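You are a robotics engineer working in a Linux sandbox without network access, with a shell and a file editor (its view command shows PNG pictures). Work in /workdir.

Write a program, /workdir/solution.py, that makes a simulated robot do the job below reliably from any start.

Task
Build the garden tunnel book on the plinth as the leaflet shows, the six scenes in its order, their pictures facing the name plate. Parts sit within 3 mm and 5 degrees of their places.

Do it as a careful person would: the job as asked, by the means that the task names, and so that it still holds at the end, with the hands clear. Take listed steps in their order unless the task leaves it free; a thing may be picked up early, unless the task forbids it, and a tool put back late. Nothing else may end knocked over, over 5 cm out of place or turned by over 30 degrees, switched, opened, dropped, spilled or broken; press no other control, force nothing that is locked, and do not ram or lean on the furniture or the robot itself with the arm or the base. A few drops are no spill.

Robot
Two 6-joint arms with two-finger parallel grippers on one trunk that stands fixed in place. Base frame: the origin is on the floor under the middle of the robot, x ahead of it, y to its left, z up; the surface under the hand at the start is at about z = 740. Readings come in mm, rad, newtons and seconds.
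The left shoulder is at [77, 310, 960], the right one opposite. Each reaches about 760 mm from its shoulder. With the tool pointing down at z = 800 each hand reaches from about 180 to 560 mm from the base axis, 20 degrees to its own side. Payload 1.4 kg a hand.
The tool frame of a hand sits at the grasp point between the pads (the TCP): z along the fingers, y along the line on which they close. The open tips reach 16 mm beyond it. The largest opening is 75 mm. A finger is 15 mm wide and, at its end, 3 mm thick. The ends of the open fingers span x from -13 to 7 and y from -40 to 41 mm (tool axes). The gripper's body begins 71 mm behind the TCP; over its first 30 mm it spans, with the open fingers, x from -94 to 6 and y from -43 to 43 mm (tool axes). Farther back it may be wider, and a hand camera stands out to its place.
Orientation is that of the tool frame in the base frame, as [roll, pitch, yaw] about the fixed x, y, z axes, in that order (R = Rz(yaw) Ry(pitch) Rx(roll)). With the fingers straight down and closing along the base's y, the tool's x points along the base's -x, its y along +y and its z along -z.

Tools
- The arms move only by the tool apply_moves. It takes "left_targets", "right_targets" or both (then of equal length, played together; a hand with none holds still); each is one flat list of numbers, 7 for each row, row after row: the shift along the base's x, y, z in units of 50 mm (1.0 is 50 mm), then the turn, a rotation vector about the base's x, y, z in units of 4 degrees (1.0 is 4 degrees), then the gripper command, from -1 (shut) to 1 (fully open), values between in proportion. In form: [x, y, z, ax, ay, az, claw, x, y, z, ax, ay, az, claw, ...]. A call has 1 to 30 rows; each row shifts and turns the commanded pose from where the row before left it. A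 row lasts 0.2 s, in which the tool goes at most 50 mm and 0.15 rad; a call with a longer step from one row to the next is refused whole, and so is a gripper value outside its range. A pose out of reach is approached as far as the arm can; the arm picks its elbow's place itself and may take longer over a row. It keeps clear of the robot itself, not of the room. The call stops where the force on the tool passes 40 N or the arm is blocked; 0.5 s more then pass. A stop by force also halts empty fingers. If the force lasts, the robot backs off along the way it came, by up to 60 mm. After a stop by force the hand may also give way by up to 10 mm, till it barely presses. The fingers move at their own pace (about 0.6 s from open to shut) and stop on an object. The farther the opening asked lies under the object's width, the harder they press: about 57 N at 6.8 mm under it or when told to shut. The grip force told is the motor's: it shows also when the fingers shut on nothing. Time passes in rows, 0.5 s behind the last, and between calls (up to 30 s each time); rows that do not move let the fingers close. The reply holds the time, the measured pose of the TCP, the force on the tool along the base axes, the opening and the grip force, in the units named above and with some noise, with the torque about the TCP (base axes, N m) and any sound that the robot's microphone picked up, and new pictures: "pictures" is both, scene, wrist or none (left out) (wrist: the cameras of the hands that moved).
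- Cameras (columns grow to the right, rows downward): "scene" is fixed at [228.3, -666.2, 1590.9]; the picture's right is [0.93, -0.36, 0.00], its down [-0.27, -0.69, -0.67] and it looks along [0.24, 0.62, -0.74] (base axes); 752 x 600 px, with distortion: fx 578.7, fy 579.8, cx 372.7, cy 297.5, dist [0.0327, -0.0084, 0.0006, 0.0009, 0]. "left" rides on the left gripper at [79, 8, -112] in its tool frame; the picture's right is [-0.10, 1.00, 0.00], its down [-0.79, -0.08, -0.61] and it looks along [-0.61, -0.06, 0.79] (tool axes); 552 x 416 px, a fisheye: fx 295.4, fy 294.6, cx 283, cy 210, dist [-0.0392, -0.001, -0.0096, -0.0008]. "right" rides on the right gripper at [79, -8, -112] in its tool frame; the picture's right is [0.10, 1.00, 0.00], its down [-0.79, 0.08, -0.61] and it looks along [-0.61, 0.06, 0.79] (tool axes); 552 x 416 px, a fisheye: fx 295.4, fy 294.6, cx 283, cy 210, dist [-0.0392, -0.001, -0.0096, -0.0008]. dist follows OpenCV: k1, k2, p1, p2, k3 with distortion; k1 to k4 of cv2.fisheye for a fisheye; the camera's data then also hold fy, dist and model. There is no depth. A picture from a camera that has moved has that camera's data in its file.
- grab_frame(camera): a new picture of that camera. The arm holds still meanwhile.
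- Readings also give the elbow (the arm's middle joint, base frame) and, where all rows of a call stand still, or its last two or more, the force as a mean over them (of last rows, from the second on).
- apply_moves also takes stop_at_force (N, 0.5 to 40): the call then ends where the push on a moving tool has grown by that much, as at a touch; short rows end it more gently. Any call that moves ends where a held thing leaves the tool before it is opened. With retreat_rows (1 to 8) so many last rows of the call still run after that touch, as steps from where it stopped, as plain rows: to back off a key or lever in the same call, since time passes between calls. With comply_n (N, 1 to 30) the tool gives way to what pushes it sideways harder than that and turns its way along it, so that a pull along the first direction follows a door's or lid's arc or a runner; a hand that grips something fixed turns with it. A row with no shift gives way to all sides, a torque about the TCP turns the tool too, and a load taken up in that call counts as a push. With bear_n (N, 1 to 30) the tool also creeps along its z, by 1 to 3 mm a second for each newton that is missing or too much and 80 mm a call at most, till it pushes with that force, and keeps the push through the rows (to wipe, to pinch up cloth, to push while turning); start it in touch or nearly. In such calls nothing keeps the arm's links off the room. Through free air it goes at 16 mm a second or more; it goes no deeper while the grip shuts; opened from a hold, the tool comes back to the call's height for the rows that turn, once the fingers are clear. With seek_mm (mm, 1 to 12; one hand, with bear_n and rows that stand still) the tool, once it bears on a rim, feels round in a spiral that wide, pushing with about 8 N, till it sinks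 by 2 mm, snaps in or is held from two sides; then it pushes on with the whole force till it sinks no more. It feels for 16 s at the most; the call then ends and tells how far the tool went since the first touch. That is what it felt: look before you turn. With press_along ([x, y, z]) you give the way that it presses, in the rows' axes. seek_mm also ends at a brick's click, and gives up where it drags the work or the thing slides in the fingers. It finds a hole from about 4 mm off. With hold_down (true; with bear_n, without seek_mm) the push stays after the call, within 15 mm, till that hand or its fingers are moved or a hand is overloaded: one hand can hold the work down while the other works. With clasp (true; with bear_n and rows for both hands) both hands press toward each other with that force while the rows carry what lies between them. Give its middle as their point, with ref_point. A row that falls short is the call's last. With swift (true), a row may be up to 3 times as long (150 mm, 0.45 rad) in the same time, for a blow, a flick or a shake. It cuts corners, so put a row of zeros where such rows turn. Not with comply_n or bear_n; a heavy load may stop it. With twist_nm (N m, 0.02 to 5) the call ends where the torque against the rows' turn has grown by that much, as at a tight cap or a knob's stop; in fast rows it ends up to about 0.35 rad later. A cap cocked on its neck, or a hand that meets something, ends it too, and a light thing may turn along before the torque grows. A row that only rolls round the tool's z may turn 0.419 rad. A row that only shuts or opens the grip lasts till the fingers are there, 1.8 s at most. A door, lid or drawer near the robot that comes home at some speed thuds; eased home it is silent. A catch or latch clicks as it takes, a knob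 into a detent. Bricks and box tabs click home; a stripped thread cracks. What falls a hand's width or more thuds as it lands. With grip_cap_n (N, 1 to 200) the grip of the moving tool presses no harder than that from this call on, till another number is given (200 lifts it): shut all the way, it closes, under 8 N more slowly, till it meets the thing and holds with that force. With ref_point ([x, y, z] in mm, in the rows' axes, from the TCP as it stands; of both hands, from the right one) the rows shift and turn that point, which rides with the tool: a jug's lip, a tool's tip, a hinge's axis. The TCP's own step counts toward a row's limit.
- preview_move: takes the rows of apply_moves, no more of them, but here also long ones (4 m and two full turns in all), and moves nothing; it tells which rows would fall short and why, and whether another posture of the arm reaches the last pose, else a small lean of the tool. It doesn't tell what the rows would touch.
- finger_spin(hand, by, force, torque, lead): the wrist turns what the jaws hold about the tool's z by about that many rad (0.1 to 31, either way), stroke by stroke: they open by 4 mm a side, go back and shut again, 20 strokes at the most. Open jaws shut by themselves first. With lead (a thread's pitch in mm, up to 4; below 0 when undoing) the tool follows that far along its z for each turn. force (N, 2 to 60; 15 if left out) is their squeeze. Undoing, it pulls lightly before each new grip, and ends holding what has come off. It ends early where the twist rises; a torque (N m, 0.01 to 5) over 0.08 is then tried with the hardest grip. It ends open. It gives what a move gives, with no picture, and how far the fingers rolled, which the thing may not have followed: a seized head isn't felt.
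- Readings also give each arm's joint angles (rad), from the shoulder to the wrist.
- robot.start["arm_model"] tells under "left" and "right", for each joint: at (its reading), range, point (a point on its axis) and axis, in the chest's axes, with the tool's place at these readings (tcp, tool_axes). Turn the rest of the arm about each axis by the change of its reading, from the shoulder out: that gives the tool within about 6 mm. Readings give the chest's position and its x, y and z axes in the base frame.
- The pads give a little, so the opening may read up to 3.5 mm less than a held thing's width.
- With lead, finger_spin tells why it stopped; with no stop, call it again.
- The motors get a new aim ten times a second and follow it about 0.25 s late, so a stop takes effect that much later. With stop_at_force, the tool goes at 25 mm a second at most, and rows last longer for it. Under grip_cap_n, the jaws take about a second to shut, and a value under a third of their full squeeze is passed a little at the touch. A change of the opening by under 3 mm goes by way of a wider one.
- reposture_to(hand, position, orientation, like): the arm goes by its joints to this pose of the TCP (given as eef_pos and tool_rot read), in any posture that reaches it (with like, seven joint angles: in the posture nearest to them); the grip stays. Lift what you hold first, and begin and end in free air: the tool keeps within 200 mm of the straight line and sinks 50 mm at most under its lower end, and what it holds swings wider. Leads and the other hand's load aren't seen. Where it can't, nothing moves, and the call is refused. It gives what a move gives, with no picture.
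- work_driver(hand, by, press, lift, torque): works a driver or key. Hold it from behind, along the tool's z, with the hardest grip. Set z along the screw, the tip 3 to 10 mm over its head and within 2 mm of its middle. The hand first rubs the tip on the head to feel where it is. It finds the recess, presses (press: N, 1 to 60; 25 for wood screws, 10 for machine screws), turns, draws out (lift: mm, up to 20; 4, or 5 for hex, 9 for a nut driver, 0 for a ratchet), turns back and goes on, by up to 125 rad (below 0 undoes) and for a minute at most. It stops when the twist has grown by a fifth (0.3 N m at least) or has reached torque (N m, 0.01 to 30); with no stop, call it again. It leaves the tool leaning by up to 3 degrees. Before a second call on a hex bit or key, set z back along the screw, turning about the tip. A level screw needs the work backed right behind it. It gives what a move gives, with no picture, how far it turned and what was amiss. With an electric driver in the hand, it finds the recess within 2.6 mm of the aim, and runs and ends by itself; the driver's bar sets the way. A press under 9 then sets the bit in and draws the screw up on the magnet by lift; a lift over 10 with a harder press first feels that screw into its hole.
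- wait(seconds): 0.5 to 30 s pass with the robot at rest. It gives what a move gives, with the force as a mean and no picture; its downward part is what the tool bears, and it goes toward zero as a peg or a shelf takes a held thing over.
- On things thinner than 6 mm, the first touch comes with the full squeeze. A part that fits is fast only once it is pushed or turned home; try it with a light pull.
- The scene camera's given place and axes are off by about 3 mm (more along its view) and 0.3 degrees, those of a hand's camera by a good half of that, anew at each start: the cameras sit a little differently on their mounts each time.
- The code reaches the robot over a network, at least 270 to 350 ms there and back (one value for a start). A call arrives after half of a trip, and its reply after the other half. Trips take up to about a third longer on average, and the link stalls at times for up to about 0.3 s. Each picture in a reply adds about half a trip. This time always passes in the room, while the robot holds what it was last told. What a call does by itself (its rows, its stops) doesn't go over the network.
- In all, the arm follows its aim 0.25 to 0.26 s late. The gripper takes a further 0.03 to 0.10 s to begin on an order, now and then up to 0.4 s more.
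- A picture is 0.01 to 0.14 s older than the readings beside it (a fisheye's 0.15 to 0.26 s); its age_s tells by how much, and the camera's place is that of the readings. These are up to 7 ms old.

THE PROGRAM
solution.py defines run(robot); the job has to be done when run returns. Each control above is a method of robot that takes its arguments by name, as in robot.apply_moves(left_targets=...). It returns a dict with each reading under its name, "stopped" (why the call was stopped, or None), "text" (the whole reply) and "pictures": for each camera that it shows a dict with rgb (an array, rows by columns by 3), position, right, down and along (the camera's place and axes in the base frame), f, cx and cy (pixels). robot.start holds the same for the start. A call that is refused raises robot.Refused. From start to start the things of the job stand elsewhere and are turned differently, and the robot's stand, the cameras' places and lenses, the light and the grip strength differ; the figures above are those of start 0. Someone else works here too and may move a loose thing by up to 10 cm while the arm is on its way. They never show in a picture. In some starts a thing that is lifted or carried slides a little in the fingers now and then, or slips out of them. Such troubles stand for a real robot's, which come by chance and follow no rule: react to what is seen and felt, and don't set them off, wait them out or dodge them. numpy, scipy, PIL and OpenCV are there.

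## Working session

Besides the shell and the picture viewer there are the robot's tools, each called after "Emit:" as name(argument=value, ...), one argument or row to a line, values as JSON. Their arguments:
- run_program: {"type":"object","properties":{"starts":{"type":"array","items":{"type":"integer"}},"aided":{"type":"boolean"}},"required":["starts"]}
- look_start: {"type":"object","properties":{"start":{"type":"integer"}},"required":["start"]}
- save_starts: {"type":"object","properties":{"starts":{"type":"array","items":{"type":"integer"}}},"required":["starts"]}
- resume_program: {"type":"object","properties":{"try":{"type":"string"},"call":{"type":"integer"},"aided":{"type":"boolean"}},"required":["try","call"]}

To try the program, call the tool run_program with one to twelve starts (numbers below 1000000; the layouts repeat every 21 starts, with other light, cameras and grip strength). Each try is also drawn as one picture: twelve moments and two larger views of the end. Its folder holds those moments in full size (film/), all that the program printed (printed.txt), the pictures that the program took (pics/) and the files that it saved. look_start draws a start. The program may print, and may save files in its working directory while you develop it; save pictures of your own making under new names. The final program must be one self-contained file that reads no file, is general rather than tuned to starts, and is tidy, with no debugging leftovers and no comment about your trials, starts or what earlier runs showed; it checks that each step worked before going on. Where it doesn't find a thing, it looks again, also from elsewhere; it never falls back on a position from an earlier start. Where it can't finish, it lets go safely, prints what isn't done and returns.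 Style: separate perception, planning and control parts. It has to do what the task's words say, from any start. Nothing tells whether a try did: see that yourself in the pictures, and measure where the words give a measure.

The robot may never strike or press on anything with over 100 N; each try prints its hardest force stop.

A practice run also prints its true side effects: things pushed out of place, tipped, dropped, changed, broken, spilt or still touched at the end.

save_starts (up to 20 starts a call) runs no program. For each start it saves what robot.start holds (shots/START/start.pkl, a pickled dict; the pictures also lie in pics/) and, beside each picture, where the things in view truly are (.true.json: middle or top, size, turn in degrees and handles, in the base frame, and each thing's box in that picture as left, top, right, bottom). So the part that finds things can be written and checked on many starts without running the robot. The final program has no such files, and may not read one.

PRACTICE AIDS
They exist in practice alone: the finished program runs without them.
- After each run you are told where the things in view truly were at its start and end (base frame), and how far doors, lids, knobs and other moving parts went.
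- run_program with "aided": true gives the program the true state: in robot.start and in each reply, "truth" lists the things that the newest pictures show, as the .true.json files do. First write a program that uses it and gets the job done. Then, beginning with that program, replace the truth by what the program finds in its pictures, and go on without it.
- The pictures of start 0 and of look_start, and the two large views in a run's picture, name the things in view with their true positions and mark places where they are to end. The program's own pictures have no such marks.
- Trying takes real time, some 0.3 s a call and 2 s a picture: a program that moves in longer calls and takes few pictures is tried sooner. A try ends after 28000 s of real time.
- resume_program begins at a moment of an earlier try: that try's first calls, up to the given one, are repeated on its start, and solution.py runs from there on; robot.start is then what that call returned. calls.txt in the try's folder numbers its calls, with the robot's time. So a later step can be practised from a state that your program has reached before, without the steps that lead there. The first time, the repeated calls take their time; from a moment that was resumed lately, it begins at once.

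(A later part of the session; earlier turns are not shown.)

```bash
cd /workdir; cat src/c_perception.py src/d_world.py
```

```text
# ---------------------------------------------------------------- perception: pictures and edges

def tone(rgb):
    """Brightness and two hues as logarithms: their steps do not depend on the light."""
    log = np.log(np.asarray(rgb, np.float32) + 12)
    red, green, blue = log[..., 0], log[..., 1], log[..., 2]
    return np.stack([(red + green + blue) / 3, 2 * (red - green), 1.5 * ((red + green) / 2 - blue)], -1)


class Picture:
    """A picture of a hand's fisheye camera."""
    RADIUS = 283

    def __init__(self, data):
        self.rgb = data["rgb"].astype(np.float32)
        self.focal = np.array([data["f"], data["fy"]])
        self.centre = np.array([data["cx"], data["cy"]])
        self.dist = np.array(data["dist"], float)
        axes = np.transpose([data["right"], data["down"], data["along"]])
        self.pose = frame(Rotation.from_matrix(axes).as_matrix(), data["position"])

    def stretch(self, angle):
        square, k = np.minimum(angle, 1.3) ** 2, self.dist
        return 1 + square * (k[0] + square * (k[1] + square * (k[2] + square * k[3])))

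    def project(self, points):
        off = np.hypot(points[..., 0], points[..., 1]) + 1e-9
        angle = np.arctan2(off, points[..., 2])
        return points[..., :2] * (angle * self.stretch(angle) / off)[..., None] * self.focal + self.centre

    def rays(self, pixels):
        flat = (pixels - self.centre) / self.focal
        off = angle = np.linalg.norm(flat, axis=-1, keepdims=True) + 1e-9
        for _ in range(6):
            angle = off / self.stretch(angle)
        return np.concatenate([flat * np.sin(angle) / off, np.cos(angle)], -1)

    def shows(self, pixels):
        size = self.rgb.shape[1::-1]
        inside = ((pixels > 3) & (pixels < np.subtract(size, 4))).all(-1)
        return inside & (np.linalg.norm(pixels - self.centre, axis=-1) < self.RADIUS)

    def sample(self, pixels):
        pixels = pixels.astype(np.float32)
        return cv2.remap(self.rgb, pixels[..., 0], pixels[..., 1], cv2.INTER_LINEAR,
                         borderMode=cv2.BORDER_REPLICATE)

    def edges(self, pixels, normals, steps, reach):
        """Along each normal: where edges lie, and how well each matches the expected step of tone."""
        offsets = np.arange(-reach - 2, reach + 2.01, 0.5)
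        lines = pixels[:, None] + offsets[:, None] * normals[:, None]
        aside = (normals[:, ::-1] * (1, -1))[:, None]
        profile = sum(self.sample(lines + k * aside) for k in (-1, 0, 1)) / 3
        tones = tone(profile)
        change = tones[:, 4:] - tones[:, :-4]
        size = np.linalg.norm(steps, axis=1, keepdims=True)
        match = np.einsum("nsc,nc->ns", change, steps / size)
        likeness = match / (np.linalg.norm(change, axis=2) + 0.02)
        slope = np.linalg.norm(profile[:, 4:] - profile[:, :-4], axis=2) * (match > 0)
        before, here, after = slope[:, :-2], slope[:, 1:-1], slope[:, 2:]
        fine = np.clip(0.25 * (after - before) / np.maximum(2 * here - after - before, 1e-6), -0.5, 0.5)
        quality = np.clip((match - 0.04) / (0.35 * size), 0, 1) * np.clip((likeness - 0.3) / 0.4, 0, 1)
        return offsets[3:-3] + fine, quality[:, 1:-1] * ((here > before) & (here >= after))


class Shape:
    """A solid made of convex pieces, with points along its edges."""
    SPACING = 2.5

    def __init__(self, pieces, back=None):
        self.hulls = [np.array(vertices, float) for _, vertices in pieces]
        every = np.concatenate(self.hulls)
        self.low, self.high = every.min(0) - 0.1, every.max(0) + 0.1
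        self.middle = (self.low + self.high) / 2
        planes, points, tangents = [], [], []
        self.tags = []  # DEV
        for vertices in self.hulls:
            hull = ConvexHull(vertices)
            planes.append(np.unique(hull.equations.round(6) + 0.0, axis=0))
            for (face, corner), other in np.ndenumerate(hull.neighbors):
                if other > face and hull.equations[face, :3] @ hull.equations[other, :3] < 0.9999:
                    a, b = vertices[np.delete(hull.simplices[face], corner)]
                    length = np.linalg.norm(b - a)
                    count = round(length / self.SPACING)
                    points += [a + (b - a) * (k + 0.5) / count for k in range(count)]
                    tangents += [(b - a) / length] * count
                    self.tags += [(len(planes) - 1, *np.delete(hull.simplices[face], corner), (k + .5) / count) for k in range(count)]  # DEV
        most = max(map(len, planes))
        self.planes = np.array([np.resize(p, (most, 4)) for p in planes], np.float32)
        self.points, self.tangents = np.array(points), np.array(tangents)
        self.vertices = every[ConvexHull(every).vertices]
        self.colours = np.array([[COLOURS[colour]] * most for colour, _ in pieces], np.float32)
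        if back:
            self.colours[self.planes[..., 1] > 0.9] = COLOURS[back]

    def cast(self, origin, rays):
        """The rays that hit, with depth, colour and normal of each hit."""
        with np.errstate(divide="ignore", invalid="ignore"):
            a, b = (self.low - origin) / rays, (self.high - origin) / rays
            near = np.flatnonzero(np.maximum(np.minimum(a, b).max(1), 0) < np.maximum(a, b).min(1))
            normals = self.planes[..., :3]
            slope = normals.transpose(1, 0, 2) @ rays[near].T.astype(np.float32)
            depth = -(normals @ origin.astype(np.float32) + self.planes[..., 3]).T[..., None] / slope
        entries = np.where(slope < 0, depth, -np.inf)
        entry, leave = entries.max(0), np.where(slope >= 0, depth, np.inf).min(0)
        entry = np.where((entry < leave) & (entry > 0), entry, np.inf)
        hit = np.flatnonzero(np.isfinite(entry.min(0)))
        piece = entry[:, hit].argmin(0)
        face = entries[:, piece, hit].argmax(0)
        return near[hit], entry[piece, hit], self.colours[piece, face], normals[piece, face]

    def clearance(self, points):
        """About how far each point lies outside the solid."""
        return (self.planes[..., :3] @ points.T + self.planes[..., 3:]).max(1).min(0)


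def cast(solids, camera, rays):
    """Depth and expected colour along a camera's rays; solids are pairs of shape and pose."""
    depth = (TABLE - 5 - camera[2, 3]) / np.minimum(rays @ camera[2, :3], -1e-6)
    colour = np.tile(np.float32(COLOURS["table"]), (len(rays), 1))
    for shape, pose in solids:
        local = inv(pose) @ camera
        index, far, paint, normal = shape.cast(local[:3, 3], rays @ local[:3, :3].T)
        front = far < depth[index]
        shade = 0.62 + 0.38 * np.clip(normal[front] @ pose[2, :3], -0.5, 1)
        depth[index[front]], colour[index[front]] = far[front], paint[front] * shade[:, None]
    return depth, colour


def visible_edges(picture, camera, solids, shape, pose):
    """Indices of a shape's edge points that should show, and the step of tone across each."""
    local = inv(camera) @ pose
    points = apply(local, shape.points)
    pixels = picture.project(points)
    index = np.flatnonzero(picture.shows(pixels))
    far = np.linalg.norm(points[index], axis=1)
    index = index[cast(solids, camera, points[index] / far[:, None])[0] > far - 0.4]
    along = picture.project(points[index] + shape.tangents[index] @ local[:3, :3].T) - pixels[index]
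    normals = along[:, ::-1] * (-1, 1) / (np.linalg.norm(along, axis=1, keepdims=True) + 1e-9)
    beside = np.concatenate([pixels[index] + k * normals for k in (-1.6, -0.4, 0.4, 1.6)])
    tones = tone(cast(solids, camera, picture.rays(beside))[1]).reshape(4, -1, 3)
    steps = tones[2] - tones[1]
    size = np.linalg.norm(steps, axis=1)
    clean = (size > 0.2) & (np.linalg.norm(tones[3] - tones[0] - steps, axis=1) < 0.5 * size)
    return index[clean], steps[clean]


class Outline:
    """One body's visible edge points in one picture, and the edges found near them."""

    def __init__(self, body, picture, camera, solids, mask):
        self.body, self.picture = body, picture
        pose = body.pose()
        index, steps = visible_edges(picture, camera, solids, body.shape, pose)
        pixels = picture.project(apply(inv(camera) @ pose, body.shape.points[index]))
        free = ~mask[pixels[:, 1].astype(int), pixels[:, 0].astype(int)] | isinstance(body, Finger)
        self.index, self.steps = index[free], steps[free]

    def search(self, camera, spread, limit):
        """Looks for edges as far as the uncertainty of the body's pose, or the limit in pixels, allows."""
        shape, picture = self.body.shape, self.picture
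        local = inv(camera) @ self.body.pose()
        own = shape.points[self.index]
        points = apply(local, own)
        self.pixels = picture.project(points)
        moves = np.stack([picture.project(points + 0.01 * axis) - self.pixels for axis in local[:3, :3].T], 1) / 0.01
        along = np.einsum("nc,ncp->np", shape.tangents[self.index], moves)
        length = np.linalg.norm(along, axis=1) + 1e-9
        self.normals = along[:, ::-1] * (-1, 1) / length[:, None]
        across = np.einsum("ncp,np->nc", moves, self.normals)
        self.slopes = np.c_[across, np.radians(np.cross(own - shape.middle, across))]
        self.share = np.minimum(length, 1)
        self.width = np.clip(np.sqrt(((self.slopes @ spread) * self.slopes).sum(1)), 0.6, limit)
        self.places, self.quality = picture.edges(self.pixels, self.normals, self.steps,
                                                  int(2.5 * self.width.max() + 2))

    def match(self, motion):
        """Information on the body's pose from the edges nearest to where a small motion puts it."""
        expected = self.slopes @ motion
        nearness = np.exp(-0.5 * ((self.places - expected[:, None]) / (1.5 * self.width[:, None])) ** 2)
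        best = np.arange(len(expected)), (self.quality * nearness).argmax(1)
        found, quality = self.places[best], self.quality[best]
        miss = found - expected
        self.hits = (np.abs(miss) < 1) & (quality > 0.3)
        self.score = self.share @ self.hits / self.share.sum()
        self.found, self.expected, self.good = found, expected, quality  # DEV
        weight = quality * self.share / (1 + (miss / self.width) ** 2) ** 2 / (2 * self.width) ** 2
        return (self.slopes.T * weight) @ self.slopes, (self.slopes.T * weight) @ found


class Scan:
    """A picture laid flat on the table. Slides a thing's expected colours over it to find the thing."""
    CELL, LEVEL = 4.0, TABLE + 12
    LOW, HIGH = np.array([130, -680]), np.array([780, 680])
    SPREAD = np.float32([0.5, 0.22, 0.22])

    def __init__(self, picture, camera, solids, mask):
        self.camera = camera
        self.cells, rays = self.grid(self.LOW, self.HIGH)
        pixels = picture.project(rays)
        self.valid = picture.shows(pixels) & (rays @ camera[2, :3] < -0.35)
        columns, rows = pixels[self.valid].astype(int).T
        depth, colours = cast(solids, camera, rays[self.valid])
        known = np.zeros_like(self.cells)
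        known[self.valid] = colours
        self.valid[self.valid] = ~mask[rows, columns] & (
            camera[2, 3] + depth * (rays[self.valid] @ camera[2, :3]) < TABLE + 35)
        seen = cv2.blur(picture.sample(pixels), (2, 2)) / 2 + picture.sample(pixels) / 2
        bare = self.valid & (known == COLOURS["table"]).all(-1) & (np.abs(self.cells[..., 0] - 430) < 230)
        self.tones = tone(seen * COLOURS["table"] / (np.median(seen[bare], axis=0) if bare.any() else 128))
        self.explained = self.likeness(known)
        self.gains = {}

    def grid(self, low, high):
        xs, ys = (np.arange(a, b + 0.1, self.CELL) for a, b in zip(low, high))
        cells = np.stack(np.broadcast_arrays(xs[:, None], ys, self.LEVEL), -1)
        rays = apply(inv(self.camera), cells)
        return cells, rays / np.linalg.norm(rays, axis=-1, keepdims=True)

    def likeness(self, colour):
        return np.exp(-0.5 * (((self.tones - tone(colour)) / self.SPREAD) ** 2).sum(-1)) * self.valid

    def merits(self, group, pose):
        """For the group moved to each cell: the share of its area that explains the picture better."""
        points = np.concatenate([apply(pose @ local, shape.vertices) for shape, local in group])
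        eye = self.camera[:3, 3]
        flat = eye + (points - eye) * (eye[2] - self.LEVEL) / np.maximum(eye[2] - points[:, 2:], 60)
        half = (np.abs(flat - pose[:3, 3]).max(0)[:2] // self.CELL + 4) * self.CELL
        cells, rays = self.grid(pose[:2, 3] - half, pose[:2, 3] + half)
        colours = cast([(shape, pose @ local) for shape, local in group], self.camera, rays.reshape(-1, 3))[1]
        hit = (colours != COLOURS["table"]).any(1).reshape(cells.shape[:2])
        ring = cv2.dilate(hit.astype(np.uint8), np.ones((5, 5), np.uint8)) > hit
        layers = [(self.explained - 0.7 * self.valid, ring)]
        palette, index = np.unique((colours // 12 + 0.5) * 12, axis=0, return_inverse=True)
        for k, colour in enumerate(map(tuple, palette)):
            area = hit & (index.reshape(hit.shape) == k)
            if area.sum() > 0.015 * hit.sum():
                if colour not in self.gains:
                    self.gains[colour] = self.likeness(colour) - self.explained
                layers.append((self.gains[colour], area))
        return sum(cv2.filter2D(gain.astype(np.float32), -1, area.astype(np.float32), borderType=cv2.BORDER_CONSTANT)
                   for gain, area in layers) / max(hit.sum(), 1)

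    def best(self, group, poses, radius):
        """Merit and pose of the best match, with each pose shifted by up to a radius."""
        found = []
        for pose in poses:
            near = np.linalg.norm(self.cells[..., :2] - pose[:2, 3], axis=-1) < radius
            merits = np.where(near, self.merits(group, pose), -1)
            cell = np.unravel_index(merits.argmax(), merits.shape)
            found.append((merits[cell], shift(*self.cells[cell][:2] - pose[:2, 3]) @ pose))
        return max(found, key=lambda match: match[0])

    def find(self, group, rest, yaws=range(0, 180, 9)):
        """Merit and pose of a group, whose first shape is about alike when turned round, anywhere in view."""
        middle = self.cells[self.valid][:, :2]
        nearness = np.linalg.norm(middle - self.camera[:2, 3], axis=1) ** -2
        start = shift(*np.average(middle, 0, nearness), TABLE)
        _, pose = self.best(group[:1], [start @ turn(z=yaw) @ rest for yaw in yaws], np.inf)
        spot = shift(*pose[:3, 3])
        for turns in ((0, 180, 90, 270), (-9, -6, -3, 0, 3, 6, 9)):
            merit, pose = self.best(group, [spot @ turn(z=yaw) @ inv(spot) @ pose for yaw in turns], 50)
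            spot = shift(*pose[:3, 3])
        return merit, pose


# ---------------------------------------------------------------- perception: the estimate

class Body:
    """A rigid thing whose pose is estimated relative to what carries it."""

    def __init__(self, world, name, shape=None):
        self.world, self.name, self.shape = world, name, shape
        self.rows = world.add_rows(np.zeros(6))
        self.parent = self.anchor = self.pivot = None

    def put(self, parent, local, doubt, pivot=np.eye(4)):
        """Starts the body's estimate anew; the doubt is about the axes of its pivot."""
        self.parent, self.anchor, self.pivot = parent, local @ pivot, inv(pivot)
        self.world.reset(self.rows, doubt)

    def local(self):
        return self.anchor @ step(self.world.state[self.rows]) @ self.pivot

    def pose(self):
        return self.parent.pose() @ self.local() if self.parent else self.local()

    def root(self):
        """The thing that carries this one and stands on the table or is held."""
        return self.parent.root() if isinstance(self.parent, Body) else self

    def found(self):
        return self.root().anchor is not None

    def outer(self):
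        return apply(self.pose(), self.shape.vertices)

    def motions(self):
        """How each number of the estimate moves the body."""
        if not self.parent:
            motions, carrier = np.zeros((6, len(self.world.state))), np.eye(4)
        else:
            motions, carrier = self.parent.motions(), self.parent.pose()
        motions[:, self.rows] += adjoint(carrier @ self.anchor @ shift(*self.world.state[self.rows][:3]))
        return motions


class Finger(Body):
    pass


class Hand:
    """A tool's true pose: its reading, corrected for the errors of the arm's foot, joints and links."""
    OFFSET, SAG, STRETCH = [2.5] * 6, [0.7] * 3, [1.0] * 3
    PLAY = np.array([0.08, 0.08, 0.08, 0.12, 0.12, 0.15])

    def __init__(self, world, side, start):
        self.world, self.side = world, side
        self.arm = Arm(start["arm_model"][side], np.array(start["chest position"]))
        self.foot = Body(world, side + " foot")
        self.foot.put(None, shift(*self.arm.base), (4, 4, 4, 1, 1, 1))
        self.rows = world.add_rows(np.r_[self.OFFSET, self.PLAY, self.SAG, self.STRETCH])
        self.shape = Shape(palm_pieces())
        self.fingers = [Finger(world, side + " finger", Shape(finger_pieces(sign))) for sign in (-1, 1)]
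        self.reading = self.joints = self.opening = self.known = None
        self.read(start)
        self.camera = Body(world, side + " camera")
        self.camera.put(self, inv(self.reading) @ Picture(start["pictures"][side]).pose, (1.5, 1.5, 1.5, 0.2, 0.2, 0.2))

    def read(self, reply):
        joints = np.array(reply[self.side + "_joint angles"])[Arm.MOVING]
        if self.joints is not None:
            self.world.fade(self.rows[6:12], np.exp(-np.sqrt(np.abs(joints - self.joints).max() / 0.5)), self.PLAY)
        rot = Rotation.from_euler("xyz", reply[self.side + "_tool_rot"]).as_matrix()
        self.joints, self.reading, self.known = joints, frame(rot, reply[self.side + "_eef_pos"]), None
        self.opening = reply[self.side + "_opening"]
        for finger, sign in zip(self.fingers, (-1, 1)):
            finger.put(self, shift(y=sign * self.opening / 2), (0.2, 0.4, 0.2, 0.1, 0.1, 0.1))

    def correct(self, reading, joints):
        """The true pose for a reading, and how the arm's errors move it."""
        errors = self.world.state[self.rows]
        plain, points, axes = self.arm.chain(joints)
        levers = np.cross(axes[1:4], apply(plain, (-45, 0, -110)) - points[1:4])[:, 2] / (-400, -250, -100)
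        angles = errors[:6] + errors[6:12] + np.r_[0, levers * errors[12:15], 0, 0]
        bent, points, axes = self.arm.chain(joints + np.radians(angles))
        links = np.diff(points[1:5], axis=0)
        links /= np.linalg.norm(links, axis=1, keepdims=True)
        foot = self.foot.pose() @ inv(self.foot.anchor)
        turns = np.r_[np.radians(np.cross(points, axes)).T, axes.T]
        motions = np.c_[turns, turns, turns[:, 1:4] * levers, np.r_[links.T, np.zeros((3, 3))]]
        return foot @ shift(*errors[15:] @ links) @ bent @ inv(plain) @ reading, adjoint(foot) @ motions

    def current(self):
        if self.known is None or self.known[0] is not self.world.state:
            self.known = self.world.state, self.correct(self.reading, self.joints)
        return self.known[1]

    def pose(self):
        return self.current()[0]

    def motions(self):
        motions = self.foot.motions()
        motions[:, self.rows] = self.current()[1]
        return motions

    def reading_for(self, pose):
        """The reading at which the tool truly has this pose."""
        reading = pose
        for _ in range(3):
            reading = reading @ inv(self.correct(reading, self.arm.solve(reading)[0])[0]) @ pose
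        return reading


class World:
    """A Kalman filter over the arms' errors and all things' poses."""
    MISFIT = np.array([0.15, 0.15, 0.15, 0.15, 0.15, 0.15])
    LIMITS = (14, 10, 7, 5, 3.3, 2.2, 1.4, 0.9, 0.6)

    def __init__(self, start):
        self.state, self.spread = np.zeros(0), np.zeros((0, 0))
        self.hands = {side: Hand(self, side, start) for side in SIDES}
        self.things = {name: Body(self, name, shape) for name, shape in kit().items()}
        for board, holders in BOARDS.items():
            for name, place in holders.items():
                doubt = (1.5, 1, 0.4, 0.3, 1, 0.5) if name in WALLS else (1, 0.5, 0.4, 3.5, 0.3, 0.6)
                self.things[name].put(self.things[board], shift(*place, HOLDER_FLOOR), doubt)

    def other(self, hand):
        return self.hands[SIDES[hand.side == "left"]]

    def add_rows(self, doubt):
        rows = len(self.state) + np.arange(len(doubt))
        self.state, self.spread = np.pad(self.state, (0, len(rows))), np.pad(self.spread, (0, len(rows)))
        self.reset(rows, doubt)
        return rows

    def fade(self, rows, kept, doubt):
        """Keeps only a share of what is known about these rows."""
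        self.state = self.state.copy()
        self.state[rows] *= kept
        self.spread[rows] *= kept
        self.spread[:, rows] *= kept
        self.spread[rows, rows] += (1 - kept ** 2) * np.square(doubt)

    def reset(self, rows, doubt):
        self.fade(rows, 0, doubt)

    def loosen(self, body, doubt):
        self.spread[body.rows, body.rows] += np.square(doubt)

    def placed(self):
        return [body for body in self.things.values() if body.found()]

    def riders(self, body):
        return [rider for thing in self.things.values() if thing.parent is body
                for rider in [thing] + self.riders(thing)]

    def solids(self, spared=()):
        hands = list(self.hands.values())
        bodies = self.placed() + hands + hands[0].fingers + hands[1].fingers
        return [(body.shape, body.pose()) for body in bodies if body not in spared]

    def save(self):
        places = {body: (body.parent, body.anchor, body.pivot) for body in self.things.values()}
        return self.state.copy(), self.spread.copy(), places

    def restore(self, saved):
        self.state, self.spread = saved[0].copy(), saved[1].copy()
        for body, place in saved[2].items():
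            body.parent, body.anchor, body.pivot = place

    def mask(self, hand, picture):
        """The pixels that the camera's own gripper may cover."""
        mask = np.zeros(picture.rgb.shape[:2], np.uint8)
        view = inv(hand.camera.pose())
        for body in hand.fingers + [hand]:
            pixels = picture.project(apply(view @ body.pose(), body.shape.points))
            cv2.fillConvexPoly(mask, cv2.convexHull(pixels.round().astype(np.int32)), 1)
        return cv2.dilate(mask, np.ones((5, 5), np.uint8)) > 0

    def relative(self, bodies, viewer):
        """How the estimate moves each body, about its own middle, relative to the viewer."""
        own = viewer.motions()
        return np.concatenate([adjoint(inv(body.pose() @ shift(*body.shape.middle))) @ (body.motions() - own)
                               for body in bodies])

    def outlines(self, hand, picture, bodies):
        camera, solids, mask = hand.camera.pose(), self.solids(), self.mask(hand, picture)
        found = [Outline(body, picture, camera, solids, mask) for body in bodies]
        return [outline for outline in found if len(outline.index) > 8]

    def observe(self, hand, picture, bodies):
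        """Fits the bodies' edges to a picture, coarse to fine. Returns the outline of each body in view."""
        prior, outlines, moved, widest = self.state, [], np.inf, np.inf
        for limit in self.LIMITS:
            if limit > 1.5 * widest:
                continue
            if moved > 0.7:
                outlines, moved = self.outlines(hand, picture, bodies), 0
            if not outlines:
                self.state = prior
                return {}
            links = self.relative([outline.body for outline in outlines], hand.camera)
            spread = links @ self.spread @ links.T + np.diag(np.tile(self.MISFIT ** 2, len(outlines)))
            blocks = [slice(6 * k, 6 * k + 6) for k in range(len(outlines))]
            for outline, block in zip(outlines, blocks):
                outline.search(hand.camera.pose(), spread[block, block], limit)
            widest = max(outline.width.max() for outline in outlines)
            before, motion = links @ (self.state - prior), np.zeros(len(spread))
            info, pull = np.zeros_like(spread), np.zeros(len(spread))
            for _ in range(5):
                for outline, block in zip(outlines, blocks):
                    info[block, block], pull[block] = outline.match(motion[block])
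                    if limit < 1 and outline.score < 0.3:
                        info[block, block], pull[block] = 0, 0
                gain = np.linalg.inv(np.eye(len(spread)) + info @ spread)
                change = gain @ (pull + info @ before)
                motion = spread @ change - before
            self.state = prior + self.spread @ links.T @ change
            moved += max(np.abs(outline.slopes @ motion[block]).max() for outline, block in zip(outlines, blocks))
        shared = links @ self.spread
        self.spread = self.spread - shared.T @ gain @ info @ shared
        self.spread = (self.spread + self.spread.T) / 2
        return {outline.body: outline for outline in outlines}

    def locate(self, hand, picture, body):
        """Searches a picture for a thing that stands on the table, with all that it carries."""
        saved, bodies = self.save(), [body] + self.riders(body)
        scan = Scan(picture, hand.camera.pose(), self.solids(bodies), self.mask(hand, picture))
        rest, doubt = np.eye(4), (100, 100, 0.1, 0.05, 0.05, 20)
        if body.name == "roof":
            rest, doubt = shift(z=BOARD_TOP / 2), (100, 100, 4, 4, 4, 20)
        body.put(None, np.eye(4), doubt)
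        merit, pose = scan.find([(thing.shape, thing.pose()) for thing in bodies], rest)
        self.last = merit, pose, 0, 0  # DEV
        if merit > 0.1:
            body.put(None, pose, doubt)
            outline = self.observe(hand, picture, bodies).get(body)
            self.last = merit, body.pose(), outline and outline.score, outline and len(outline.index)  # DEV
            if outline and outline.score > 0.5:
                return True
        self.restore(saved)
        return False
```

```bash
cd /workdir; cat src/f_planning.py src/g_control.py; cat dev/e3.py
```

```text
# ---------------------------------------------------------------- planning

TIP = 15.0
ROOM = 0.04


class Handle:
    """Where fingertips take a part: x lies along the pads, y across them and z points up."""

    def __init__(self, pose, width, below, play):
        self.pose, self.width, self.below, self.play = pose, width, below, play

    def tool(self, flip=0, tilt=0, lean=0):
        return self.pose @ turn(z=flip) @ turn(x=lean) @ turn(y=-tilt) @ DOWN @ shift(z=-TIP)


def handle_of(name):
    if name in SCENES:
        return Handle(shift(z=61), 2.2, 13, 9)
    if name == "crest":
        return Handle(shift(z=31), 4, 16, 10)
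    if name == "roof":
        return Handle(shift(z=9), 24, 13, 12)
    return Handle(shift(3.5, 0, 72) @ turn(z=90), 15, 28, 8)


def room_at(hand, pose):
    return hand.arm.solve(hand.reading_for(pose))[1]


def hand_points(hand, opening):
    """Points on the gripper and its camera, in the tool's frame."""
    fingers = [finger.shape.points[::3] + (0, sign * opening / 2, 0) for finger, sign in zip(hand.fingers, (-1, 1))]
    lens = hand.camera.anchor[:3, 3] + corners((-10, 22), both(15), (-25, 6))
    return np.concatenate(fingers + [hand.shape.points[::3], lens])


def clearance(world, points, spared=()):
    """How far points stay from the table and from all things but the spared ones."""
    least = points[:, 2].min() - TABLE
    for body in world.placed():
        if body not in spared:
            local = apply(inv(body.pose()), points)
            local = local[((local > body.shape.low - 40) & (local < body.shape.high + 40)).all(1)]
            if len(local):
                least = min(least, body.shape.clearance(local).min())
    return least


def rise(hand, pose, load, height):
    """Readings that lift the tool until its load is above a height, leaning the hand as its reach demands."""
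    start = hand.reading_for(pose)
    middle = apply(start, (load.min(0) + load.max(0)) / 2)
    out = apply(start, Arm.WRIST)[:2] - hand.arm.base[:2]
    axis = np.array([out[1], -out[0], 0]) / np.linalg.norm(out)
    error = pose @ inv(start)
    path, lean = [start], 0
    while apply(error @ path[-1], load)[:, 2].min() < height:
        while True:
            reading = shift(*middle) @ step(np.r_[0, 0, 12 * len(path), lean * axis]) @ shift(*-middle) @ start
            if hand.arm.solve(reading)[1] > ROOM or lean >= 50:
                break
            lean += 1
        path.append(reading)
    return path


def bridge(hand, start, goal, load):
    """Readings between two others, by way of the joints, on which the load keeps its height."""
    a, b = hand.arm.solve(start)[0], hand.arm.solve(goal)[0]
    count = int(np.abs(b - a).max() / 0.05) + 1
    floor = min(apply(reading, load)[:, 2].min() for reading in (start, goal))
    path = [hand.arm.chain(a + (b - a) * k / count)[0] for k in range(1, count)]
    return [shift(z=max(0, floor - apply(reading, load)[:, 2].min())) @ reading for reading in path]


def route(world, hand, goal, part=None):
    """Readings that take the tool over all things to a pose."""
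    load = np.array(corners(both(7), both(hand.opening / 2 + 3), (TIP,)))
    if part:
        load = apply(part.local(), corners(*zip(part.shape.low, part.shape.high)))
    tops = [apply(body.pose(), corners(*zip(body.shape.low, body.shape.high)))[:, 2].max()
            for body in world.placed() if body is not part]
    height = max(tops, default=TABLE + 110) + 14
    up, down = rise(hand, hand.pose(), load, height), rise(hand, goal, load, height)
    return up[1:] + bridge(hand, up[-1], down[-1], load) + down[::-1]


def rest_pose(hand):
    return shift(280, 1.2 * hand.arm.base[1], 950) @ DOWN


def view_pose(target, yaw, pitch, distance, aim=22):
    """A tool pose whose camera has the target just above the fingertips."""
    pose = turn(z=yaw) @ turn(y=-pitch) @ DOWN
    ray = np.array([-np.sin(np.radians(aim)), 0, np.cos(np.radians(aim))])
    return shift(*target) @ pose @ shift(*-(distance * ray + (79, 0, -112)))


class Seat:
    """Where a part belongs. Its mouth is the pose at which the part begins to enter."""

    def __init__(self, carrier, local, depth, guides=()):
        self.carrier, self.local, self.depth, self.guides = carrier, local, depth, guides

    def mouth(self):
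        pose = self.carrier.pose() @ self.local @ shift(z=self.depth)
        if self.guides:
            a, b = (apply(inv(pose) @ body.pose(), point) for body, point in self.guides)
            pose = pose @ shift(*(a + b)[:2] / 2) @ turn(z=np.degrees(np.arctan((a - b)[1] / (a - b)[0])))
        return pose

    def pose(self):
        return self.mouth() @ shift(z=-self.depth)


def seats_of(world, name):
    things = world.things
    plinth = things["plinth"]
    walls = [wall for wall in (things["wall1"], things["wall2"]) if wall.parent is plinth]
    if name in SCENES:
        y = 40 - 16 * SCENES.index(name)
        guides = [(wall, (4, y * np.sign(wall.local()[1, 1]), 88)) for wall in walls]
        return [Seat(plinth, shift(0, y, 26), 76, guides)]
    if name == "roof":
        guides = [(wall, (0, 0, 98)) for wall in walls]
        return [Seat(plinth, shift(z=102) @ turn(z=yaw), 10, guides) for yaw in (0, 180)]
    if name == "crest":
        roof = things["roof"]
        return [Seat(roof, turn(z=0 if roof.local()[0, 0] > 0 else 180) @ shift(z=9), 13)]
    slots = [turn(z=yaw) @ shift(-53, 0, 12) for yaw in (0, 180)]
    return [Seat(plinth, slot, 14) for slot in slots if all(gap(slot, wall.local())[0] > 50 for wall in walls)]


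class Grip:
    def __init__(self, hand, handle, flip, tilt, lean, seat, cost):
        self.hand, self.handle, self.seat, self.cost = hand, handle, seat, cost
        self.flip, self.tilt, self.lean = flip, tilt, lean
        self.taken, self.held = handle.tool(flip, tilt, lean), handle.tool(flip, tilt)


def plan_grip(world, part, seats):
    """The easiest way to take a part and bring it to one of its seats."""
    handle, pose, options = handle_of(part.name), part.pose(), []
    for hand, flip, tilt in itertools.product(world.hands.values(), (0, 180), range(-15, 36, 5)):
        way = max((-1, 1), key=lambda sign: hand.arm.solve(pose @ handle.tool(flip, tilt, 5 * sign))[1])
        for lean in range(0, 21 * way, way):
            tool = pose @ handle.tool(flip, tilt, lean)
            room = min(room_at(hand, tool), room_at(hand, shift(z=10) @ tool))
            if room > ROOM or room < -1.2:
                break
        if room < ROOM or clearance(world, apply(tool, hand_points(hand, handle.width + 2 * handle.play)), [part]) < 2:
            continue
        for seat in seats:
            low, high = (shift(z=z) @ seat.pose() @ handle.tool(flip, tilt) for z in (0, seat.depth + 12))
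            far = min(room_at(hand, low), room_at(hand, high))
            free = clearance(world, apply(low, hand_points(hand, handle.width + 7)), [part])
            if far > ROOM and free > 1.5:
                cost = abs(tilt - 8) / 10 + abs(lean) / 2 + 10 * max(0, 0.15 - room) + 10 * max(0, 0.25 - far)
                options.append(Grip(hand, handle, flip, tilt, lean, seat, cost))
    return min(options, key=lambda grip: grip.cost, default=None)


def arm_balls(hand, pose):
    """Centres and radii of balls that cover a hand and its forearm."""
    joints = hand.arm.chain(hand.arm.solve(pose)[0])[1]
    own = apply(pose, [(-10, 0, -15), (-45, 0, -85), (-45, 0, -150), (25, 0, -135), (85, 0, -122)])
    return np.r_[own, np.linspace(joints[2], joints[3], 5), joints[4:5]], np.r_[40, 65, 45, 25, 25, [50] * 6]


def arms_apart(hand, pose, other, other_pose):
    (a, a_radii), (b, b_radii) = arm_balls(hand, pose), arm_balls(other, other_pose)
    return (np.linalg.norm(a[:, None] - b, axis=2) - a_radii[:, None] - b_radii).min()


def plan_watch(world, hand, target, facing, worker, tools):
    """Where the idle hand has a good view of a face while the other hand takes these poses."""
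    sign, options = 1 if hand.side == "right" else -1, []
    for yaw, pitch, distance in itertools.product(range(10, 131, 15), (45, 35, 25), (280, 310, 340, 380)):
        pose = view_pose(target, sign * yaw, pitch, distance)
        ray = (target - apply(pose, (79, 0, -112))) / distance
        options.append((min(abs(ray @ facing), 0.7) - distance / 500, len(options), pose))
    for _, _, pose in sorted(options, reverse=True):
        if (room_at(hand, pose) > 0.1 and min(arms_apart(hand, pose, worker, tool) for tool in tools) > 25
                and clearance(world, apply(pose, hand_points(hand, 75))) > 30):
            return pose
    return None


# ---------------------------------------------------------------- control: moving and looking

class Driver:
    """Moves the hands to true poses and keeps the estimate up to date."""
    ROW_MM, ROW_DEG, OPEN = 40.0, 7.5, 75.0

    def __init__(self, robot, world):
        self.robot, self.world = robot, world
        self.jaws = {side: self.OPEN for side in SIDES}
        self.reply = robot.start

    def take(self, reply):
        self.reply = reply
        for hand in self.world.hands.values():
            hand.read(reply)

    def play(self, hand, readings, rest=0, **options):
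        """Sends the steps along these readings. Returns why the arm stopped early, if it did."""
        claw = 2 * self.jaws[hand.side] / self.OPEN - 1
        rows = []
        for a, b in zip([hand.reading] + readings, readings):
            spin = Rotation.from_matrix(b[:3, :3] @ a[:3, :3].T).as_rotvec(degrees=True)
            rows.append([*(b[:3, 3] - a[:3, 3]) / 50, *spin / 4, claw])
        rows += [[0] * 6 + [claw]] * rest
        for first in range(0, len(rows), 30):
            targets = {hand.side + "_targets": np.ravel(rows[first:first + 30]).tolist()}
            self.take(self.robot.apply_moves(**targets, **options))
            if self.reply["stopped"]:
                break
        return self.reply["stopped"]

    def line(self, hand, pose, pace=ROW_MM, **options):
        goal = hand.reading_for(pose)
        far, angle = gap(hand.reading, goal)
        count = int(max(far / pace, angle / self.ROW_DEG * self.ROW_MM / max(pace, 10))) + 1
        return self.play(hand, [blend(hand.reading, goal, (k + 1) / count) for k in range(count)], **options)

    def follow(self, hand, readings, **options):
        """Plays a path with as few rows as keep close to it."""
        fine = [hand.reading]
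        for reading in readings:
            start = fine[-1]
            far, angle = gap(start, reading)
            count = int(max(far / self.ROW_MM, angle / self.ROW_DEG) * 4) + 1
            fine += [blend(start, reading, (k + 1) / count) for k in range(count)]
        rows = [hand.reading]
        for k in range(1, len(fine) - 1):
            far, angle = gap(rows[-1], fine[k + 1])
            bend = np.linalg.norm(rows[-1][:3, 3] - fine[k][:3, 3]) + gap(fine[k], fine[k + 1])[0] - far
            if far > self.ROW_MM or angle > self.ROW_DEG or bend > 0.7:
                rows.append(fine[k])
        return self.play(hand, rows[1:] + fine[-1:], **options)

    def travel(self, hand, pose, part=None):
        path, other = route(self.world, hand, pose, part), self.world.other(hand)
        if min(arms_apart(hand, reading, other, other.reading) for reading in path) < 5:
            self.follow(other, route(self.world, other, rest_pose(other)))
        return self.follow(hand, path, rest=1)

    def grip(self, hand, opening, **options):
        self.jaws[hand.side] = opening
        self.play(hand, [], rest=2, **options)

    def snap(self, hand):
        return Picture(self.robot.grab_frame(camera=hand.side)["pictures"][hand.side])

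    def look(self, hand, bodies=None):
        return self.world.observe(hand, self.snap(hand), bodies or self.world.placed())
def seen(o,*bs): return ' '.join('%s %d/%.2f'%(b.name[:6],len(o[b].index),o[b].score) if b in o else b.name+' -' for b in bs)
def pick(w,d,part,g):
    H=g.hand; h=g.handle; d.robot.tag='pick_'+part.name
    d.jaws[H.side]=h.width+2*h.play
    over=lambda z:shift(z=z)@part.pose()@g.taken
    top=rise(H,over(0),np.array([[0,0,TIP]]),over(0)[2,3]-TIP+h.below+14)[-1]
    d.travel(H,H.correct(top,H.arm.solve(top)[0])[0])
    o=d.look(H,w.placed()+H.fingers); print(' above',seen(o,part,*H.fingers))
    path=rise(H,over(0),np.array([[0,0,TIP]]),over(0)[2,3]-TIP+h.below+3)[::-1]
    d.follow(H,path[:1],rest=1); d.play(H,path[1:],rest=1); o=d.look(H,w.placed()+H.fingers); e=unstep(inv(over(0))@H.pose()); print(' at',e,seen(o,part,*H.fingers))
    if np.abs(e[:3]).max()>1: d.line(H,over(0),rest=1)
    d.grip(H,0,grip_cap_n=CAP(part,g)); print(' shut',state(d,H))
    six=unstep(inv(inv(g.taken)@h.pose)@inv(H.pose())@part.pose()@h.pose)*(1,0,1,0,1,0)
    up=part.pose()[:3,2]
    part.put(H,inv(g.held)@h.pose@step(six)@inv(h.pose),(1.5,.4,1.5,1.5,2,.8),h.pose)
    d.line(H,shift(*up*10)@H.pose(),pace=5); print(' pull',state(d,H))
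    path=rise(H,H.pose(),np.array([[0,0,TIP]]),H.pose()[2,3]-TIP+10); d.play(H,path[1:],rest=1)
    if g.lean: d.grip(H,0,grip_cap_n=30)
    o=d.look(H); print(' lifted',state(d,H),seen(o,part),unstep(inv(inv(g.held)@h.pose)@part.local()@h.pose))
def CAP(part,g): return 8 if g.lean else 30
def watch(w,O,g):
    M=g.seat.mouth(); return plan_watch(w,O,M[:3,3]+(0,0,10),M[:3,:3]@g.handle.pose[:3,1],g.hand,[M@shift(z=z)@g.held for z in (-g.seat.depth,40)])
def place(w,d,part,g):
    H=g.hand; O=[x for x in w.hands.values() if x is not H][0]; h=g.handle; seat=g.seat; d.robot.tag='place_'+part.name
    goal=lambda z:seat.mouth()@shift(z=z)@inv(part.local())
    T=watch(w,O,g); d.jaws[O.side]=75
    if gap(T,O.pose())[0]>25: d.travel(O,T)
    d.travel(H,goal(12),part); w.loosen(part,(2,.2,2,.5,3,.3))
    def both(tag):
        o=d.look(O); s=seen(o,part); o=d.look(H); e=unstep(inv(seat.mouth())@part.pose()); print(' ',tag,e,s,seen(o,part,seat.carrier),'F',d.reply[H.side+'_ft_force'],'inhand',unstep(inv(inv(g.held)@h.pose)@part.local()@h.pose)); return e
    both('over')
    for z in (6,2.5):
        d.line(H,goal(z),pace=4,rest=1); e=both('z%g'%z)
    d.line(H,goal(-min(12,seat.depth-2)),pace=3,rest=1); w.loosen(part,(.5,.1,1,.3,1,.2)); e=both('in')
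    d.line(H,goal(-seat.depth+.5),pace=8,rest=1); w.loosen(part,(.5,.1,1,.3,1,.2)); e=both('down')
    assert e[2]<-seat.depth+4
    d.grip(H,h.width+7); part.put(seat.carrier,seat.local,(.7,.7,.5,.8,.8,.5))
    path=rise(H,H.pose(),np.array([[0,0,TIP]]),H.pose()[2,3]-TIP+h.below+25); d.follow(H,path[1:],rest=1)
    o=d.look(O); print(' seated',unstep(inv(seat.local)@part.local()),seen(o,part))
def drag(w,d):
    P=w.things['plinth']; R=w.hands['right']; d.robot.tag='drag'
    G=lambda:P.pose()@shift(65.5,0,31)@turn(z=90)@DOWN
    d.jaws['right']=22; d.travel(R,shift(z=25)@G()); d.look(R); d.line(R,shift(z=15)@G(),rest=1); d.line(R,G(),pace=4,rest=1); d.grip(R,0,grip_cap_n=200)
    rel=inv(R.pose())@P.pose(); tgt=shift(320,0,740)@turn(z=-49)
    d.line(R,shift(-25)@tgt@inv(rel),pace=10); d.line(R,shift(20)@R.pose(),pace=10,rest=1)
    T=R.pose()@rel; P.put(None,shift(*T[:2,3],740)@turn(z=heading(T)),(6,6,.1,.05,.05,6)); print(state(d,R)); d.grip(R,22); print(state(d,R)); d.line(R,shift(z=60)@R.pose(),pace=15,rest=1); o=d.look(R); print(unstep(P.pose()),seen(o,P))
ORDER=['wall1','wall2',*SCENES,'roof','crest']
def run(robot):
    if RESUME: rec,w,d=restore(RESUME,robot)
    else: rec=Rec(robot); w=truth_world(robot.start); d=Driver(rec,w)
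    L,R=w.hands['left'],w.hands['right']; Th=w.things
    try:
        if not RESUME:
            for H in (L,R): w.observe(H,Picture(robot.start['pictures'][H.side]),w.placed()+H.fingers)
            for H,b,sg in ((L,'lboard',-1),(R,'rboard',1)):
                home=H.pose()
                for T in (view_pose(Th[b].pose()[:3,3],0,20,340),view_pose(Th[b].pose()[:3,3],sg*60,5,340),view_pose((400,0,740),sg*70,10,340)): d.travel(H,T); d.look(H,w.placed()+H.fingers)
                if H is L: d.travel(H,home)
            drag(w,d); checkpoint('dragged',rec,w,d)
        for n in ORDER[FIRST:LAST]:
            t=time.time(); g=plan_grip(w,Th[n],seats_of(w,n)); print(n,g.hand.side,g.flip,g.tilt,g.lean,round(g.cost,1),'%.1fs'%(time.time()-t))
            pick(w,d,Th[n],g); place(w,d,Th[n],g); checkpoint(n,rec,w,d)
    finally: rec.save()
```

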